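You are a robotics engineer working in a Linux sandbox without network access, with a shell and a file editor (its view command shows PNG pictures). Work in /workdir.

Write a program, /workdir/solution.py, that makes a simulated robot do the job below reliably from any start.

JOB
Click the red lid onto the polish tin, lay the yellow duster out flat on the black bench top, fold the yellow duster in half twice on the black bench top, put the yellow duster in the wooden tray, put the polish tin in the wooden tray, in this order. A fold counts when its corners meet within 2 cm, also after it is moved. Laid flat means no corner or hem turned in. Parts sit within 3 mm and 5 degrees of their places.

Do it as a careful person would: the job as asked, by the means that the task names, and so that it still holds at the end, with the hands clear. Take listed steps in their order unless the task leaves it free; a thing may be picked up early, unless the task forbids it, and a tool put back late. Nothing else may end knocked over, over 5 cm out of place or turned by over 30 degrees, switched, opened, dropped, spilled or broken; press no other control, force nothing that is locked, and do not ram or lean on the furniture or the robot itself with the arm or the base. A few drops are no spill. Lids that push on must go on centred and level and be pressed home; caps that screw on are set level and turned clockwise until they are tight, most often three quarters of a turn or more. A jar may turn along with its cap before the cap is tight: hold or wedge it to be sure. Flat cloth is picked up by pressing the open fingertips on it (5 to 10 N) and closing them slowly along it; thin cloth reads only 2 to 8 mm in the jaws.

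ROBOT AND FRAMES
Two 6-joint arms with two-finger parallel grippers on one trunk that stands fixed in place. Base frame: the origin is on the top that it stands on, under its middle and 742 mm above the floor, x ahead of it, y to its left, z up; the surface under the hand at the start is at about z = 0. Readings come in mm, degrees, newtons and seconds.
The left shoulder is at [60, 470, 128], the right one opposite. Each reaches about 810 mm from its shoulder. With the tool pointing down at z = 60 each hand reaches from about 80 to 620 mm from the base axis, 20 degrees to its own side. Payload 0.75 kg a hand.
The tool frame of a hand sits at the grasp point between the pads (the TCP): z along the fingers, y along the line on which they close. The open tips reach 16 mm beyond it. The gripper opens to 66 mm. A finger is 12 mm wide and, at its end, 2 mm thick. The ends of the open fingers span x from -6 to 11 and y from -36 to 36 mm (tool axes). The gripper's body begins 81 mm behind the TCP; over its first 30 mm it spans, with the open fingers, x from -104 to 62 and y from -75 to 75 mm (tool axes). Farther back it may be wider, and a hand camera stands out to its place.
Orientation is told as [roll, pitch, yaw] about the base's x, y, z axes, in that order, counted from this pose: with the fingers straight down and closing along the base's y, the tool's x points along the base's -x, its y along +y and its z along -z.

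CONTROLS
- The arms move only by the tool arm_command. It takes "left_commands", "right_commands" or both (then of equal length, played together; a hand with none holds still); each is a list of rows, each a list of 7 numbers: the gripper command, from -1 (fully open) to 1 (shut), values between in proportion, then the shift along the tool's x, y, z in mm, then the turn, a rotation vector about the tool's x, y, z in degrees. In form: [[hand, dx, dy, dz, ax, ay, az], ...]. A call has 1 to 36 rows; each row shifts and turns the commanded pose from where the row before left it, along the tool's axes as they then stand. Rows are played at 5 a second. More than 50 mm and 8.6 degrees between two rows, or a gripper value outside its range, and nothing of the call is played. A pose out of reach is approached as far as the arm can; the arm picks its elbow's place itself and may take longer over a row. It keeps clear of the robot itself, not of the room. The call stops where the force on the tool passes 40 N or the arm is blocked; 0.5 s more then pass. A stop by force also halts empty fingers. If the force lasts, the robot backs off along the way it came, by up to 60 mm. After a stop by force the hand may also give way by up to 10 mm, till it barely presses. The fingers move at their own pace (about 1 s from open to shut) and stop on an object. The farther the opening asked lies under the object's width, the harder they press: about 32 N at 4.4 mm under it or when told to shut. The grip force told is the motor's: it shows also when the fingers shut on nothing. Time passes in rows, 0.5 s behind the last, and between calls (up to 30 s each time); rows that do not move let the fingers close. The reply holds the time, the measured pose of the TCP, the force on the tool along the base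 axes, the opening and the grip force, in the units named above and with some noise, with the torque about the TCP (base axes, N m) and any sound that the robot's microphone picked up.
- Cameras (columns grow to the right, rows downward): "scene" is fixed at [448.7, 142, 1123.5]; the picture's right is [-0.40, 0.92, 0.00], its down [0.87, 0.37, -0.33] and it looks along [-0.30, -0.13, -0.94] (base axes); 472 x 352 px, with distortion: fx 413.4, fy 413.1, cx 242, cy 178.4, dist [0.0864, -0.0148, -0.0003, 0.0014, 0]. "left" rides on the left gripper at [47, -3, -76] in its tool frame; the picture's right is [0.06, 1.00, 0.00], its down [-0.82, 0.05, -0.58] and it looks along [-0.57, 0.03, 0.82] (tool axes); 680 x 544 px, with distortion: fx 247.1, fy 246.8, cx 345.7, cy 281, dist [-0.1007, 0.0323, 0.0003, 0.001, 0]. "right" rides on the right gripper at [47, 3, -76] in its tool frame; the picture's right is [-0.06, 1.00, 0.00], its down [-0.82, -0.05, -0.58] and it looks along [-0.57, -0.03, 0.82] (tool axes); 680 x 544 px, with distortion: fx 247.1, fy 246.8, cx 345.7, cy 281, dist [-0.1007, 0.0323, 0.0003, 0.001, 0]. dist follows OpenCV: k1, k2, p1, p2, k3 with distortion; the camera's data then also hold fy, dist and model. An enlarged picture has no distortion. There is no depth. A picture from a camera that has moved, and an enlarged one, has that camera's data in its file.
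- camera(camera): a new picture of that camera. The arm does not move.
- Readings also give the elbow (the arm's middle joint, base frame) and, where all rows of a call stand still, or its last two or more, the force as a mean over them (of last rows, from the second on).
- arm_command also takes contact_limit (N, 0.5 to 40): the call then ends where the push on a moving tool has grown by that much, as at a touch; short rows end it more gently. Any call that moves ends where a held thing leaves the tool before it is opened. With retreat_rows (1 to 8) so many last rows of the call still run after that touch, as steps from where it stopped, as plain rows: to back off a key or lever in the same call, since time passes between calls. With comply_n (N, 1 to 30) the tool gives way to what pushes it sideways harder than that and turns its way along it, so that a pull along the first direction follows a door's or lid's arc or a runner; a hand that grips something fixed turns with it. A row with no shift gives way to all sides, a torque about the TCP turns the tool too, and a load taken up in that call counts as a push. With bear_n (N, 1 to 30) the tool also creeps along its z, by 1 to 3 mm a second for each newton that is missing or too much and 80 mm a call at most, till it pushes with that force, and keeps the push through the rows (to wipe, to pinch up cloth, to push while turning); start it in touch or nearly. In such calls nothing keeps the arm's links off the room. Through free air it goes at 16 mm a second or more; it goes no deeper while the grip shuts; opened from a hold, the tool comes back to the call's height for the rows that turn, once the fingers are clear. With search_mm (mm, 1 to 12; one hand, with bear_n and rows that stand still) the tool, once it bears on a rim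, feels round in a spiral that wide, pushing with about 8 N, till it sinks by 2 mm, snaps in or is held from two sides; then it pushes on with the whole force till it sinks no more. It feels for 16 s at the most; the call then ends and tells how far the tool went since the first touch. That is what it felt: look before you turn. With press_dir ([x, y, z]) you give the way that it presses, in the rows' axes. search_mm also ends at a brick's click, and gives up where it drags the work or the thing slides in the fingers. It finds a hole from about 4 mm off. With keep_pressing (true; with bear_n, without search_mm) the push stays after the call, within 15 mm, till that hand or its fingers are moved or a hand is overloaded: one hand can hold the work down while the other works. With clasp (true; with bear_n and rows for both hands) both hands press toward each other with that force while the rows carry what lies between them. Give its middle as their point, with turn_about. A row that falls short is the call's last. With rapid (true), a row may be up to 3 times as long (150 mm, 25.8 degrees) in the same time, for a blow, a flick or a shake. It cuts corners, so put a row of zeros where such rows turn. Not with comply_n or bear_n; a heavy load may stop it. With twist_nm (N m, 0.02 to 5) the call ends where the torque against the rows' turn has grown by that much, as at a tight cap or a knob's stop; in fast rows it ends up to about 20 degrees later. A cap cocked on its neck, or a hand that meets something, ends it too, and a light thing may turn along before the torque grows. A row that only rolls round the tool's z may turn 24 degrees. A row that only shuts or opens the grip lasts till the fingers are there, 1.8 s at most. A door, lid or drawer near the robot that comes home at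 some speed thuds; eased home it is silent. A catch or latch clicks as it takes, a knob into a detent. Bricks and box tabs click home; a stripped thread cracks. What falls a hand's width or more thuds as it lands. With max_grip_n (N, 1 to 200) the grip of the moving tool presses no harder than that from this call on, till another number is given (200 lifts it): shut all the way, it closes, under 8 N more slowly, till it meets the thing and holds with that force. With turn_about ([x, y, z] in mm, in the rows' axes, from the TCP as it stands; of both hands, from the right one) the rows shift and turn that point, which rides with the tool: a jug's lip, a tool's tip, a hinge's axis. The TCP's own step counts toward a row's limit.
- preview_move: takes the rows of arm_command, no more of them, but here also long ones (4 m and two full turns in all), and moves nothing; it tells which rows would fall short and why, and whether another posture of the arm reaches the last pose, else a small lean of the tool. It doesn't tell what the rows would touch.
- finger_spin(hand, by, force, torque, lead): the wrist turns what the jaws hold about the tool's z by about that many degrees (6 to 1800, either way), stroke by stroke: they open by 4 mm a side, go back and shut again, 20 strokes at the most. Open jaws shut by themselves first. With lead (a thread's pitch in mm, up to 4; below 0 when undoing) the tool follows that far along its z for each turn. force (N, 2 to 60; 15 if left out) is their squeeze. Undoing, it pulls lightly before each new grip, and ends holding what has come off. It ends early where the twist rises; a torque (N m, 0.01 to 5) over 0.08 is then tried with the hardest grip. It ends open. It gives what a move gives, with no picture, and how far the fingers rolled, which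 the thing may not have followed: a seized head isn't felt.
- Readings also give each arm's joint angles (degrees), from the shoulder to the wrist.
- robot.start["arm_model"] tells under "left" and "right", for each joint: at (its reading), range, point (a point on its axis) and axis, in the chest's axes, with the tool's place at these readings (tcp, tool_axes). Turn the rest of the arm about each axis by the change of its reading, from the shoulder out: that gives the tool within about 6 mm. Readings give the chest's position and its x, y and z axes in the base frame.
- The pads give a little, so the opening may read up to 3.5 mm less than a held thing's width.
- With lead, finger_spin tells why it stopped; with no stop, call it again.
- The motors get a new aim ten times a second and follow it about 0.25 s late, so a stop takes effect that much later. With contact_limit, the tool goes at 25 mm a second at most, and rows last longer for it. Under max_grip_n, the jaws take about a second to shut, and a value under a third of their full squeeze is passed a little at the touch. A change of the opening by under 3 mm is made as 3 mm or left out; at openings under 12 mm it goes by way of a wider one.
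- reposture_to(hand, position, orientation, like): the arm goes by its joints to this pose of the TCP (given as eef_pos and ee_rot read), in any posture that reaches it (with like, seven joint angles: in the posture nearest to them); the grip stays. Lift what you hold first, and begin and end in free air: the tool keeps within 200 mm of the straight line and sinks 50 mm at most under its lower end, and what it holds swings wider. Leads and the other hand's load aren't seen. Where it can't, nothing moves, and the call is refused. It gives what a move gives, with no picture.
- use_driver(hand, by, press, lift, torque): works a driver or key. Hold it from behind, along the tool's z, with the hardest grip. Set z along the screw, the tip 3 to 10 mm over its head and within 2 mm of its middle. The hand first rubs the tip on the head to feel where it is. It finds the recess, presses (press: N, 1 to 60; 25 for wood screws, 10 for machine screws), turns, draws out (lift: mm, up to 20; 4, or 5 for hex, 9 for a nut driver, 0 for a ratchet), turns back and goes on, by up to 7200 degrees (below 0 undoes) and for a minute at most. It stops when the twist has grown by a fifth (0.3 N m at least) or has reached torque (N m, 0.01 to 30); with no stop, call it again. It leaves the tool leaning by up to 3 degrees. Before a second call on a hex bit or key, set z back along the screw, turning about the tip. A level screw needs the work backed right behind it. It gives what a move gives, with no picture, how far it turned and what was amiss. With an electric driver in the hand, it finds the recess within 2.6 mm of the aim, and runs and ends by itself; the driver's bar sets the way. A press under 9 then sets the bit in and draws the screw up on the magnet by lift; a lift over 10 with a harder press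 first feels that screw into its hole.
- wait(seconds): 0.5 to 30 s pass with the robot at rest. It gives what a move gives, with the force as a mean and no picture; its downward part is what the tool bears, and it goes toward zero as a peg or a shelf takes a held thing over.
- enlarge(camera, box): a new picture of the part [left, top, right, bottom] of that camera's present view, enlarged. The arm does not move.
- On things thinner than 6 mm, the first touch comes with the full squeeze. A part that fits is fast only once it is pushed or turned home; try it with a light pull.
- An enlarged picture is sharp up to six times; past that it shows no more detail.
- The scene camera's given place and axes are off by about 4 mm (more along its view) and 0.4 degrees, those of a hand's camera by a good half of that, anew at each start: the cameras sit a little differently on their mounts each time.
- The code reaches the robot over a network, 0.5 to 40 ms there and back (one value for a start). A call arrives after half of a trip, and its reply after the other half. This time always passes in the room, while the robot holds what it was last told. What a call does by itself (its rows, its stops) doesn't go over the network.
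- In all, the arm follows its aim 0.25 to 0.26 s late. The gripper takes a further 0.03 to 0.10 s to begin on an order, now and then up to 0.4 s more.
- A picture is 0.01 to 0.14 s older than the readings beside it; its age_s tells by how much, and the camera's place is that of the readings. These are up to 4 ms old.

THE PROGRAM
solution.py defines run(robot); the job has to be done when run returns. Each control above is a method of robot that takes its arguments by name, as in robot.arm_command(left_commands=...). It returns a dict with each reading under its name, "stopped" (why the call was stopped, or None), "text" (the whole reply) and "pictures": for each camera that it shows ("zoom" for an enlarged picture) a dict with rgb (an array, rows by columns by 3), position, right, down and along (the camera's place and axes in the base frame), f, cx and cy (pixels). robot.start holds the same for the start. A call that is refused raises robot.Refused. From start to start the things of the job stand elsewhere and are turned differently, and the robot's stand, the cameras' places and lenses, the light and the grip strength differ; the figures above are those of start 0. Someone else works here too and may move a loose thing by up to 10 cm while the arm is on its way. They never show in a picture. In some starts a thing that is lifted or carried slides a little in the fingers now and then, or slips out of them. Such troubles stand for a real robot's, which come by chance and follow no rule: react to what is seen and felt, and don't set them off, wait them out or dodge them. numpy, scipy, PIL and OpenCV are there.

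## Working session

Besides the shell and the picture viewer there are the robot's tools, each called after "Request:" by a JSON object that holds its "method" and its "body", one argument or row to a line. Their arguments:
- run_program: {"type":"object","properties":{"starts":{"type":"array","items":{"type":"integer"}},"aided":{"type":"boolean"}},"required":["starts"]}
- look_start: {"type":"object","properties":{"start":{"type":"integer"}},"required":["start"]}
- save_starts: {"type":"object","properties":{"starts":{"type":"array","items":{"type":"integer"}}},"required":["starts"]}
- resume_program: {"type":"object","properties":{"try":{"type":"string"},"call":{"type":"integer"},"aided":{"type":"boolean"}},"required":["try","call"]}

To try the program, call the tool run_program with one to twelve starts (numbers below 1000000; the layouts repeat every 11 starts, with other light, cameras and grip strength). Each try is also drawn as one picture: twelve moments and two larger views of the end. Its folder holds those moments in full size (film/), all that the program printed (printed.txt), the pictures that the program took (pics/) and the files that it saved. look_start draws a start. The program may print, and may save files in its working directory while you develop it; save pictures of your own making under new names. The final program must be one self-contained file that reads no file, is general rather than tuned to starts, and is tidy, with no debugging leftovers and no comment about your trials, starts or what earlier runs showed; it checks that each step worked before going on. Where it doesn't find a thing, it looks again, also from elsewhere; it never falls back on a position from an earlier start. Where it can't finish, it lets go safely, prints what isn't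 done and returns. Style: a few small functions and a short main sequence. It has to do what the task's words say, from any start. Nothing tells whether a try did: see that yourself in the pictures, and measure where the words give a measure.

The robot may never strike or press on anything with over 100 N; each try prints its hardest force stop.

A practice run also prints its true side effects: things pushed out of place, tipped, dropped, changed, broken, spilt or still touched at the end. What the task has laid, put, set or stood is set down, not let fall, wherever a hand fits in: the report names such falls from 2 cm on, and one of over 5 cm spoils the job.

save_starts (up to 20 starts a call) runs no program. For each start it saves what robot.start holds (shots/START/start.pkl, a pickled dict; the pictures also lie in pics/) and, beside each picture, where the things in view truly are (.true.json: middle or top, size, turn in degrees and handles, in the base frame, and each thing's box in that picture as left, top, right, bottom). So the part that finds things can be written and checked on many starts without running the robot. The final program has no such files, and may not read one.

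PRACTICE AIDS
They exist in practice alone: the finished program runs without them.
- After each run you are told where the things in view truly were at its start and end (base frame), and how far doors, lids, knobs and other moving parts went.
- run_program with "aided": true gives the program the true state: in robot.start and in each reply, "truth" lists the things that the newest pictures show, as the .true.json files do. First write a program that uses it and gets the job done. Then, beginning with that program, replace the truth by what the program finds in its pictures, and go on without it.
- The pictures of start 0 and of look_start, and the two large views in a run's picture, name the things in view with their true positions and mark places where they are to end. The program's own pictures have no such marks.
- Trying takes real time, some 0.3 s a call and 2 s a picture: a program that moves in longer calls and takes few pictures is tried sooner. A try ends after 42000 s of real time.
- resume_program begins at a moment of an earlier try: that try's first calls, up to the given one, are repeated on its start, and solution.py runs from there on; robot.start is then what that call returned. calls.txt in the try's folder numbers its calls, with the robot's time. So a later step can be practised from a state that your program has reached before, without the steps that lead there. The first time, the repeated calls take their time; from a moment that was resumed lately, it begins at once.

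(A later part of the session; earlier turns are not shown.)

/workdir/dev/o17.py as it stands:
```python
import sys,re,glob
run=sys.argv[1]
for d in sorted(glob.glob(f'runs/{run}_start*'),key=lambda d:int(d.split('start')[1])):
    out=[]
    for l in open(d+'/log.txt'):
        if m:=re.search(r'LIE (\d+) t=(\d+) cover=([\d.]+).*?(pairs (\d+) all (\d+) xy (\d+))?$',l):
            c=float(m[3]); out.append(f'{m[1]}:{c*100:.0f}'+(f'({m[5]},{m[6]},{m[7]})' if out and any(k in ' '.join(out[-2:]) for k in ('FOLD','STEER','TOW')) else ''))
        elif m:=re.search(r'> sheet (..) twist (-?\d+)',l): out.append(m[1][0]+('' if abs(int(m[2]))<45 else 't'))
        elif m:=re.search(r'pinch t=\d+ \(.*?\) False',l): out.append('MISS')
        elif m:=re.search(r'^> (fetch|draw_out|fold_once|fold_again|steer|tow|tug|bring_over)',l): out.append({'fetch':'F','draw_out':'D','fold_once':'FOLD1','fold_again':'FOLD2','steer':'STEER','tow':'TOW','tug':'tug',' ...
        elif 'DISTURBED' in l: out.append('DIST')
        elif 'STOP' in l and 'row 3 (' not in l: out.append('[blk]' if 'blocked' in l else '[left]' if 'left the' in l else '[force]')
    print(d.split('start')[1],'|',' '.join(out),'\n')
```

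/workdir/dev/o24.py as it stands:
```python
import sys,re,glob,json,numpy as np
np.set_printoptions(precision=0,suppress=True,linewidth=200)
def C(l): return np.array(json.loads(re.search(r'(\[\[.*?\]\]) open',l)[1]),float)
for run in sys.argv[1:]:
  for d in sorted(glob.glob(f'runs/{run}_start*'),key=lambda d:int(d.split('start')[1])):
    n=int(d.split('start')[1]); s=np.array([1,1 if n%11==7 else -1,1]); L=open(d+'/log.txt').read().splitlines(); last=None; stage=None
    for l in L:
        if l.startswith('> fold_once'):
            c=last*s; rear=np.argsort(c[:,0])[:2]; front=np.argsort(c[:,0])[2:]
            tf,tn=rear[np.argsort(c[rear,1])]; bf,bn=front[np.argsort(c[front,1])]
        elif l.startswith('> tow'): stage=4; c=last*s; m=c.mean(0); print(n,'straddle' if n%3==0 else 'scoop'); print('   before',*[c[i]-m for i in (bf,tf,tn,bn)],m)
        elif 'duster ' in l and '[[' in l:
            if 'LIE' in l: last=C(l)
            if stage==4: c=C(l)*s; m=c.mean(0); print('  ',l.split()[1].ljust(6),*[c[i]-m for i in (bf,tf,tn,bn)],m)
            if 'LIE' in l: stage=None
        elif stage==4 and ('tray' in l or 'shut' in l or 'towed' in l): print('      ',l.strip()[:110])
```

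```bash
cd /workdir; python3 dev/o17.py 044; python3 dev/o21.py 044; python3 dev/o24.py 044 | grep -v "^      "
```

```text
100 | 1:19 2:19 F 3:37 - 4:34 +t 5:35 tug 6:51 -t 7:50 + 8:48 +t 9:51 -t 10:83 *t 11:75 tug 12:100 FOLD1 13:50(25,325,325) FOLD2 14:29(13,117,117) 15:29(13,117,117) D 16:53 +t 17:60 -t 18:86 * 19:79 tug 20:100 FOLD1 21:50(45,325,325) FOLD2 22:26(44,58,58) 23:26(44,58,58) D 24:26 tug 25:27 D 26:30 tug 27:32 - 28:29 D 29:33 tug 30:34 -t 

101 | 1:16 2:15 F 3:44 - 4:53 +t 5:48 -t 6:55 + 7:59 -t 8:66 + 9:96 - MISS 10:95 - 11:96 tug 12:101 FOLD1 13:51(37,333,333) 14:51(37,333,333) -t 15:50 + 16:46 tug 17:47 +t 18:43 -t 19:42 + 20:44 tug 21:46 - 22:43 + 23:44 - 24:43 D 25:26 tug 26:28 +t DIST 27:29 +t DIST 28:30 D 29:34 tug 30:35 + 31:48 + 

102 | [left] 

103 | 1:12 2:11 F 3:32 D MISS 4:33 - 5:44 D 6:44 +t 7:39 tug 8:55 -t 9:69 -t 10:80 * 11:82 tug 12:93 - 13:94 tug 14:96 *t 15:75 tug 16:98 tug 17:99 FOLD1 18:49(19,316,316) FOLD2 19:27(14,44,44) 20:27(14,44,44) D 21:24 D 22:27 D 23:27 D 24:26 + 25:28 tug 26:33 D 27:34 + 28:44 D 29:30 + 30:36 -t 31:68 + 

104 | 1:17 2:16 F 3:25 D 4:32 tug 5:38 - 6:45 +t 7:54 -t MISS 8:56 -t MISS 9:53 -t 10:84 tug 11:86 * 12:80 tug 13:96 *t MISS 14:89 * 15:76 tug 16:100 tug 17:100 FOLD1 18:50(42,318,318) FOLD2 19:27(35,53,53) 20:28(35,53,53) D 21:33 + 22:38 D 23:41 - 24:42 + 25:64 -t MISS 26:64 -t MISS 27:62 -t MISS 28:62 -t MISS 29:65 -t MISS 30:66 +t 31:69 -t MISS 32:67 -t 

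105 | 1:17 2:16 F 3:35 D 4:54 tug 5:63 - MISS 6:62 - MISS 7:61 - MISS 8:61 +t 9:43 -t 10:58 + 11:90 - MISS 12:90 - MISS 13:87 - MISS 14:85 - MISS 15:82 *t 16:56 tug 17:77 -t MISS 18:75 -t 19:83 tug 20:88 * 21:75 tug 22:90 *t 23:69 tug 24:100 FOLD1 25:50(14,315,314) FOLD2 26:25(7,15,15) STEER 27:25(6,13,13) TOW 28:25(8,18,17) 

106 | 1:22 2:21 F 3:20 D 4:36 + 5:44 - 6:74 tug 7:75 -t MISS 8:73 + 9:79 *t 10:93 tug 11:98 * 12:94 tug 13:98 *t MISS 14:96 *t 15:93 tug 16:98 * 17:95 tug 18:98 * 19:86 tug 20:98 *t MISS 21:93 *t 22:91 tug 23:98 * 24:92 tug 25:98 *t MISS 26:96 *t 27:90 tug 28:96 *t 29:78 tug 30:81 *t 31:76 tug 32:78 tug 

107 | 1:19 2:18 F 3:32 D 4:46 tug 5:51 +t 6:88 tug 7:94 *t 8:79 tug 9:100 * 10:81 tug 11:101 *t 12:78 tug 13:101 FOLD1 14:52(45,327,327) 15:52(45,327,327) -t 16:43 + 17:40 - 18:54 + 19:56 D 20:48 + 21:53 -t 22:76 -t 23:91 * 24:81 tug 25:101 FOLD1 26:50(32,323,323) FOLD2 27:24(33,45,44) STEER 28:24(33,46,44) TOW 29:25(27,42,41) 

108 | 1:14 2:15 F 3:16 4:16 F 5:24 D 6:39 + 7:23 D 8:42 tug 9:48 + 10:42 D 11:59 tug 12:66 +t 13:52 tug 14:60 -t 15:66 + 16:72 -t 17:92 tug 18:96 tug 19:97 tug 20:97 FOLD1 21:49(32,333,333) 22:49(32,333,333) -t 23:45 + 24:40 - 25:48 + 26:77 -t 27:82 * 28:75 tug 29:89 -t 30:90 tug 31:94 *t 32:74 tug 33:98 tug 34:98 FOLD1 35:49(20,317,317) FOLD2 36:26(18,37,35) 

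109 | 1:15 2:14 F 3:22 D 4:28 - 5:35 +t 6:32 tug 7:38 -t 8:94 tug 9:100 FOLD1 10:51(45,340,340) 11:51(45,340,340) -t 12:46 + 13:50 D 14:44 +t 15:59 +t 16:59 tug 17:80 *t 18:68 tug 19:87 *t 20:63 tug 21:100 *t 22:81 tug 23:100 * 24:85 tug 25:101 * 26:82 tug 27:100 tug 28:101 *t 29:82 tug 30:101 FOLD1 31:51(42,317,317) FOLD2 32:28(47,78,78) 33:28(47,78,78) D 

110 | 1:15 2:14 F 3:30 D 4:38 + 5:39 - 6:92 tug 7:95 * 8:80 tug 9:100 *t 10:77 tug 11:100 *t 12:76 tug 13:101 * 14:80 tug 15:101 * 16:83 tug 17:101 *t 18:79 tug 19:100 FOLD1 20:49(28,320,320) FOLD2 21:26(30,34,31) STEER 22:26(30,33,31) TOW 23:25(31,32,29) 

117 | 1:22 2:22 F 3:26 D 4:46 tug 5:56 - 6:54 -t 7:95 *t 8:96 tug 9:99 *t 10:89 tug 11:93 *t 12:89 tug 13:97 *t 14:94 tug 15:98 *t MISS 16:95 *t 17:88 tug 18:96 *t 19:96 tug 20:99 tug 21:100 FOLD1 [left] 22:26(50,203,203) 23:26 D 24:30 + 25:36 D 26:29 tug 27:34 +t 28:22 D 29:51 + 30:71 -t 31:82 *t 

100 13 F1 w ['2.4', '1.8'] | near pair: hang [-7. 34. -5.] end [-12.  22.   0.] | far pair: hang [-11.  10.  14.] end [-12.  -3.   6.] | open edge y [142. 164. 166. 163.]
100 14     F2 w ['3.1', '2.7'] layers bottom-up [ 26. -53.  -2.] [-26.  43.  -2.] [-30.  50.   4.] [ 29. -40.  -0.] hang z [-14.  42.  48. -13.]
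100 21 F1 w ['2.0', '1.5'] | near pair: hang [-16.   5.  -3.] end [-14.  13.  -2.] | far pair: hang [-2. 10. 45.] end [-11. -44.   0.] | open edge y [153. 166. 172. 128.]
100 22     F2 w ['2.2', '2.4'] layers bottom-up [4. 4. 0.] [ 10. -24.  -2.] [-23.  24.  -2.] [10. -5.  2.] hang z [22. 12. 54. 19.]
101 13 F1 w ['2.0', '2.4'] | near pair: hang [-18.  13.   5.] end [-20.   2.  10.] | far pair: hang [-24. -20.  25.] end [-23. -27. -11.] | open edge y [160. 162. 180. 153.]
103 18 F1 w ['2.5', '1.4'] | near pair: hang [ 1. -1. -8.] end [ 5. 18.  0.] | far pair: hang [ 5. 12.  7.] end [ 3. 12. -1.] | open edge y [155. 173. 165. 177.]
103 19     F2 w ['3.4', '3.6'] layers bottom-up [ 15. -16.   0.] [12. -7.  0.] [-13.  18.  -0.] [-15.   4.  -0.] hang z [ 5. 11. 39. 38.]
104 18 F1 w ['2.3', '2.3'] | near pair: hang [10. 26.  0.] end [22. 30. 20.] | far pair: hang [10. 29. 15.] end [10. -1. 12.] | open edge y [143. 173. 176. 175.]
104 19     F2 w ['2.0', '3.8'] layers bottom-up [23.  8. -7.] [ 3. 18. -7.] [-7. -0. 18.] [-18. -25.  -4.] hang z [ 6. 34. 43. 44.]
105 25 F1 w ['2.6', '2.0'] | near pair: hang [ 4. 16.  6.] end [  3. -13.   3.] | far pair: hang [-19.   2.   2.] end [-2.  2.  3.] | open edge y [166. 153. 168. 170.]
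105 26     F2 w ['2.0', '3.3'] layers bottom-up [-6. -2.  0.] [-6.  2. -2.] [ 4. -2.  2.] [ 8.  2. -2.] hang z [38. 28. 28. 25.]
105 28     TOW w ['4.3'] layers [-3.  3. -1.] [-6.  6. -1.] [ 4. -8.  3.] [ 5. -1. -1.]
107 14 F1 w ['1.7', '1.7'] | near pair: hang [-12.  11.  -5.] end [-16.  11.  -5.] | far pair: hang [-16.  12.  55.] end [-17. -40.  10.] | open edge y [154. 165. 191. 151.]
107 26 F1 w ['2.0', '2.0'] | near pair: hang [-7. 16. -4.] end [-11.   9.  10.] | far pair: hang [-7. 13. 48.] end [-11. -30.   0.] | open edge y [161. 170. 180. 150.]
107 27     F2 w ['2.7', '2.7'] layers bottom-up [-3.  6. -2.] [  4. -26.  -2.] [-10.  16.   8.] [ 9.  5. -2.] hang z [25. 10. 41. 23.]
107 29     TOW w ['3.1'] layers [-5.  3. -2.] [  5. -22.  -2.] [-11.  16.   7.] [10.  2. -2.]
108 21 F1 w ['1.9', '1.9'] | near pair: hang [-19.  -1.   3.] end [-22.   8.   1.] | far pair: hang [-14.  -7.  18.] end [-27. -18.   0.] | open edge y [156. 164. 169. 151.]
108 35 F1 w ['2.2', '2.4'] | near pair: hang [-11.   7.  14.] end [-10. -16.   5.] | far pair: hang [-16.  16.  31.] end [-10. -16.   8.] | open edge y [163. 147. 170. 154.]
108 36     F2 w ['3.2', '2.7'] layers bottom-up [-5.  4.  2.] [  1. -16.  -7.] [ 1. -8.  3.] [ 4. 20.  3.] hang z [30. 26. 28. 25.]
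109 10 F1 w ['2.0', '1.5'] | near pair: hang [-15.  20.  -5.] end [-26.  14.  -3.] | far pair: hang [-25.  10.  29.] end [-29. -34.   6.] | open edge y [152. 166. 194. 160.]
109 31 F1 w ['2.5', '2.0'] | near pair: hang [13. 14. 58.] end [  3. -42.   4.] | far pair: hang [7. 5. 8.] end [  3. -14.   8.] | open edge y [166. 124. 175. 161.]
109 32     F2 w ['4.8', '2.8'] layers bottom-up [11.  2.  1.] [ 11. -32.  -6.] [ -9. -12.   9.] [-12.  42.  -4.] hang z [12.  2. 37. 45.]
110 20 F1 w ['2.0', '2.3'] | near pair: hang [-18.  13.   6.] end [-26.   2.  11.] | far pair: hang [-9.  4.  8.] end [-6.  2.  3.] | open edge y [156. 158. 173. 175.]
110 21     F2 w ['3.6', '4.3'] layers bottom-up [ 8. -5. -3.] [ 5.  1. -4.] [-22.   4.   9.] [ 8. -1. -3.] hang z [23. 26. 56. 22.]
110 23     TOW w ['4.5'] layers [ 7. -2. -4.] [ 6.  3. -5.] [-21.   2.  10.] [ 7. -4. -2.]
117 22 F1 w ['2.0', '1.9'] | near pair: hang [28. 41.  4.] end [13. 48.  5.] | far pair: hang [  8. -14.  20.] end [-3.  0. -2.] | open edge y [173. 221. 166. 166.]
[ -8.   8.   4. -10. -15.   3.  -5.  15.   5.  -8.   6.  23.] [14. 21.  6. 11. 17.  6. 14. 12. 16. 11. 12. 16.]
105 straddle
   before [-6. -3.  0.] [-6. -1. -2.] [ 6. -1.  2.] [ 6.  4. -2.] [288. 140.   2.]
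   towed  [-3.  3. -1.] [-6.  6. -1.] [ 4. -9.  3.] [ 5. -1. -1.] [ 165. -125.    8.]
   LIE    [-3.  3. -1.] [-6.  6. -1.] [ 4. -8.  3.] [ 5. -1. -1.] [ 165. -125.    8.]
107 scoop
   before [-5.  4. -2.] [ 10. -25.  -2.] [-13.  13.   8.] [ 8.  7. -2.] [355. 117.   4.]
   towed  [-4.  4. -3.] [  5. -22.  -3.] [-11.  16.   8.] [10.  2. -3.] [ 236. -160.   10.]
   LIE    [-5.  3. -2.] [  5. -22.  -2.] [-11.  16.   7.] [10.  2. -2.] [ 237. -159.    9.]
110 scoop
   before [ 9. -3. -3.] [ 5.  2. -4.] [-22.   0.   9.] [ 8.  1. -3.] [385. 112.   5.]
   towed  [ 8. -2. -4.] [ 6.  2. -5.] [-20.   2.  10.] [ 8. -4. -2.] [ 260. -166.   12.]
   LIE    [ 7. -2. -4.] [ 6.  3. -5.] [-21.   2.  10.] [ 7. -4. -2.] [ 261. -166.   12.]
```

```bash
cd /workdir; cut -c1-220 runs/044_start102/log.txt | head -70; head -12 runs/043_start102/log.txt | cut -c1-200; for n in 100 101 102 103 104 105 106 107 108 109 110 117; do echo $n $(grep -c put_lid_on runs/044_start$n/log.txt) $(grep -c press_lid runs/044_start$n/log.txt) $(grep -m1 -o "LIE 1 t=[0-9]*" runs/044_start$n/log.txt) '|' $(grep -c put_lid_on runs/043_start$n/log.txt) $(grep -m1 -o "LIE 1 t=[0-9]*" runs/043_start$n/log.txt); done
```

```text
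> put_lid_on t=2 right [1.6 0.  0. ]
   STOP t=20 stopped in row 11 (right hand): the held thing left the tool; the commanded pose is now the measured one {'right': (array([ 327.5, -183.6,   60. ]), [1.0, 2.1, 0.8])}
< put_lid_on False
> put_lid_on t=20 right [0.6 1.5 0. ]
< put_lid_on False
> put_lid_on t=75 right [-1.1  1.2  0. ]
< put_lid_on False
> put_lid_on t=132 right [-1.5 -0.6  0. ]
< put_lid_on False
> put_lid_on t=188 right [-0.1 -1.6  0. ]
< put_lid_on False
> put_lid_on t=234 right [ 1.5 -0.7  0. ]
< put_lid_on False
> put_lid_on t=36 right [1.6 0.  0. ]
< put_lid_on True
> press_lid t=75 right
< press_lid True
   tin t=87 [ 290.4 -222.8   38.5] [287.0, -219.0, 33.0]
> move_tin t=87 right [ 290.4 -222.8   38.5] [ 280. -540.    0.] 12
   tin t=102 [ 285.4 -540.9   38.5] [280.0, -535.0, 33.0]
   duster LIE 1 t=102 cover=0.073 sides=[ 98.1 125.9  82.   53.7] frame=[ 93.8 126.7] [[-115, -114, 1], [-190, -9, 2], [-115, -146, 24], [-171, -222, 1]] open 0.18 top 63.0 pairs 129 all 214 xy 214
   duster LIE 2 t=102 cover=0.071 sides=[ 97.4 122.8  79.4  54. ] frame=[ 92.6 124.9] [[-115, -114, 1], [-190, -9, 2], [-115, -146, 24], [-171, -222, 1]] open 0.18 top 63.0 pairs 129 all 214 xy 214
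> fetch t=102 . 11
   duster LIE 3 t=132 cover=0.303 sides=[294.   80.  307.1  22.4] frame=[317.5 147.3] [[221, -273, 1], [188, -226, 2], [238, 17, 6], [271, -171, 12]] open 0.32 top 48.0 pairs 191 all 291 xy 290
> sheet +x twist -18 length 193 worth 0.37
100 2 2 LIE 1 t=55 | 2 LIE 1 t=102
101 2 2 LIE 1 t=61 | 2 LIE 1 t=107
102 12 0 | 2 LIE 1 t=102
103 2 2 LIE 1 t=74 | 2 LIE 1 t=109
104 2 2 LIE 1 t=35 | 2 LIE 1 t=92
105 2 2 LIE 1 t=62 | 2 LIE 1 t=114
106 2 2 LIE 1 t=67 | 2 LIE 1 t=116
107 2 2 LIE 1 t=59 | 8 LIE 1 t=231
108 2 2 LIE 1 t=50 | 2 LIE 1 t=105
109 2 2 LIE 1 t=64 | 2 LIE 1 t=123
110 2 2 LIE 1 t=58 | 2 LIE 1 t=107
117 2 2 LIE 1 t=70 | 2 LIE 1 t=115
```

```bash
cd /workdir && ls && ls src dev runs | head -150 && wc -l src/*.py
```

```text
__pycache__
build.sh
dev
old
pics
runs
shots
solution.py
src
start0
v
dev:
ba.py
caltest.py
camerr.py
devlib.py
e18.py
e19.py
e20.py
e21.py
e22.py
e23.py
e24.py
ed.py
fake.py
fake2.py
fit.py
fr.py
full.py
lib0.py
mont.py
o1.py
o10.py
o11.py
o12.py
o13.py
o14.py
o15.py
o16.py
o17.py
o18.py
o19.py
o2.py
o20.py
o21.py
o22.py
o23.py
o24.py
o25.py
o26.py
o27.py
o28.py
o29.py
o3.py
o30.py
o4.py
o5.py
o6.py
o7.py
o8.py
o9.py
seq.py
t1.py

runs:
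002_start1
003_start0
004_start0
005_start0
006_start0
006_start3
006_start7
007_start1
007_start10
007_start12
007_start16
007_start31
007_start5
008_start1
008_start10
008_start12
008_start16
008_start31
008_start5
009_start1
009_start10
009_start12
009_start16
009_start31
009_start5
010_start1
010_start10
010_start16
011_start0
011_start1
011_start10
011_start12
011_start2
011_start3
011_start4
011_start5
011_start6
011_start7
011_start8
011_start9
012_start6
013_start12
014_start6
015_start6
016_start6
017_start6
018_start6
019_start6
020_start6
021_start6
022_start6
023_start6
024_start6
025_start6
026_start6
027_start6
028_start6
029_start6
030_start6
031_start6
032_start6
033_start6
034_start6
035_start0
035_start1
035_start10
035_start16
035_start2
035_start3
035_start4
035_start5
035_start6
035_start7
035_start8
035_start9
036_start6
037_start6
038_start0
038_start1
038_start10
038_start16
038_start2
038_start3
038_start4
038_start5
038_start6
038_start7
038_start8
038_start9
039_start6
040_start6
041_start6
042_start6
043_start100
043_start101
043_start102
  241 src/a_geometry.py
  124 src/b_calib.py
  141 src/c_rig.py
   63 src/d_setup.py
  103 src/e_find.py
  156 src/f_tin.py
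  135 src/g_shape.py
  155 src/h_handle.py
  198 src/i_flatten.py
   65 src/j_fold.py
  102 src/k_tray.py
   39 src/l_main.py
 1522 total
```

```bash
cd /workdir && cat dev/devlib.py dev/full.py dev/e24.py build.sh
```

```text
import pickle, time, os, json, glob
np.set_printoptions(precision=1, suppress=True, linewidth=200)
T0 = time.time(); N = [0]
def log(*a):
    with open('log.txt', 'a') as f: print(*a, file=f)
def start_no(): return int(os.getcwd().split('start')[-1].split('_')[0])
def run_no(): return int(os.getcwd().split('/')[-1][:3]) if 'runs' in os.getcwd() else 0
def now(rig): return f"t={rig.reading['time_s']:.0f}"
def truth(rig, name):
    return ([x for x in rig.reading.get('truth', []) if x['name'] == name and ('centre' in x or 'bench' in name)] + [None])[0]
def true_corners(rig):
    d = truth(rig, 'yellow duster'); return None if d is None else np.array(d['own_corners'])
def dust(rig, tag=''):
    d = truth(rig, 'yellow duster')
    if d is None: return log('   duster', tag)
    C = np.array(d['own_corners']); D = norm(C[:, None] - C); pairs = min(max(D[0, 1], D[2, 3]), max(D[0, 3], D[1, 2]))
    log('   duster', tag, np.int32(C).tolist(), 'open', d['lies_open'], 'top', d['top_z'], f'pairs {pairs:.0f} all {D.max():.0f} xy {norm(C[:, None, :2] - C[:, :2]).max():.0f}')
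def show(rig, tag, hands=HANDS):
    for h in hands:
        p, R = rig.pose(h)
        log(f"   {tag} {now(rig)} {h} tip={fingertips((p, R))} z={np.round(R[:,2],2).tolist()} F={rig.reading[h+'_ft_force']} w={rig.width(h)} q={rig.joints(h)} {rig.reading['stopped'] or ''}")
def keep(name, pic):
    pickle.dump(pic, open(f'k_{name}.pkl', 'wb')); cv2.imwrite(f'k_{name}.png', pic['rgb'][..., ::-1]); return pic
def hooked(name, owner=None):
    def wrapper(f):
        if owner: old = getattr(owner, name); setattr(owner, name, lambda *a, **k: f(old, *a, **k))
        else: old = globals()[name]; globals()[name] = lambda *a, **k: f(old, *a, **k)
    return wrapper
def told(name):
    @hooked(name)
    def _(old, rig, *a, **k):
        log(f'> {name} {now(rig)}', *[x if not isinstance(x, np.ndarray) or x.size < 4 else '.' for x in a if not isinstance(x, dict)]); out = old(rig, *a, **k)
        if isinstance(out, (bool, np.bool_)): log(f'< {name} {out}')
        return out
@hooked('look_at', Rig)
def _(old, rig, *a): rig.last = old(rig, *a); return rig.last
@hooked('send', Rig)
def _(old, rig, rows, **k):
    ok = old(rig, rows, **k)
    if not ok: log('   STOP', now(rig), rig.reading['stopped'], {h: (fingertips(rig.pose(h)), rig.reading[h + '_ft_force']) for h in rows})
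    return ok
@hooked('survey')
def _(old, rig, *a):
    points = old(rig, *a); N[0] += 1; keep(f'{N[0]:02d}lie', rig.last); q = corners(points)
    if 'truth' in rig.reading: rig.look('scene')
    dust(rig, f"LIE {N[0]} {now(rig)} cover={cover(points):.3f} sides={sides(q)} frame={sides(frame(points))[:2]}")
    pickle.dump((points, truth(rig, 'yellow duster'), rig.calibration.values), open(f't_{N[0]:02d}lie.pkl', 'wb')); return points
@hooked('pinch_up')
def _(old, rig, poses, pinch, *a):
    out = old(rig, poses, pinch, *a)
    log(f'   pinch {now(rig)} {tuple(pinch)} {out}', *[f"{h} at {fingertips(p)[:2]} closing {bearing(p[1][:, 1]):.0f} lean {np.degrees(np.arccos(-p[1][2, 2])):.0f} w={rig.width(h)}" for h, p in poses.items()]); return out
@hooked('calibrate')
def _(old, rig):
    f = [x for x in sorted(glob.glob(f'/workdir/runs/*_start{start_no()}/cal.pkl')) if int(x.split('/')[3][:3]) >= 7]
    if f: rig.calibration = Calibration(pickle.load(open(f[-1], 'rb'))[1])
    else: old(rig); pickle.dump((None, rig.calibration.values), open('cal.pkl', 'wb'))
def begin(robot):
    rig = Rig(robot); rig.near, rig.far = HANDS if start_no() % 11 == 7 else HANDS[::-1]; calibrate(rig); return rig
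CAP = 880
for name in 'put_lid_on press_lid move_tin fetch draw_out fold_once fold_again steer tow slide_into_tray tug bring_over'.split(): told(name)
@hooked('survey')
def _(old, rig, *a):
    if not a and rig.reading['time_s'] > CAP: raise Trouble('time is up')
    return old(rig, *a)
@hooked('plan_sheet')
def _(old, rig, points, edge, drape, *a):
    out = old(rig, points, edge, drape, *a)
    if out: log(f"> sheet {'-x' if drape.drag == 70 else '+x' if drape.drag < 50 else '*x'} twist {drape.twist:.0f} length {edge.length:.0f} worth {edge.worth:.2f}")
    return out
@hooked('undisturbed')
def _(old, rig):
    out = old(rig)
    if not out: log('   DISTURBED', now(rig))
    return out
@hooked('locate_tray')
def _(old, rig):
    t = old(rig); log('   tray', t.middle, round(bearing(t.length)), (truth(rig, 'wooden tray') or {}).get('centre')); return t
@hooked('find_tin')
def _(old, rig):
    t = old(rig); log('   tin', now(rig), t, (truth(rig, 'polish tin lid') or {}).get('centre')); return t
@hooked('follow')
def _(old, rig, paths, pace, rest=0):
    old(rig, paths, pace, rest)
    if rest and norm(np.subtract(*[p[-1][0] for p in paths.values()])) < 400: keep(f'{N[0]:02d}hang', rig.look(rig.near)); dust(rig, f'hang w={[rig.width(h) for h in HANDS]}')
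def is_packet(points): return is_folded(points, SIDE / 2 + 7, SIDE / 2 + 2) or is_folded(points, SIDE / 2 + 4, SIDE / 2 - 4) or is_folded(points, SIDE / 2, SIDE / 2)
def pack_duster(rig):
    clear_bench(rig)
    while True:
        packet = fold_twice(rig, lay_out(rig))
        if packet is not None and slide_into_tray(rig, packet):
            log('DONE', now(rig))
            if rig.reading['time_s'] > CAP - 300: return
STEPS = (STEPS[0], (STEPS[1][0], pack_duster))
@hooked('move', Rig)
def _(old, rig, paths, pace=45.0, **k):
    out = old(rig, paths, pace, **k)
    if pace == 16 and len(paths) == 1: rig.look('scene'); show(rig, 'towed', paths); dust(rig, 'towed')
    return out
@hooked('tug')
def _(old, rig, pulls):
    log('   pulls', {h: (fingertips(p)[:2], w[:2]) for h, (p, w) in pulls.items()}); old(rig, pulls)
#!/bin/bash
cd /workdir; cat src/[a-y]_*.py dev/devlib.py "$@" > solution.py; python3 -m py_compile solution.py
```

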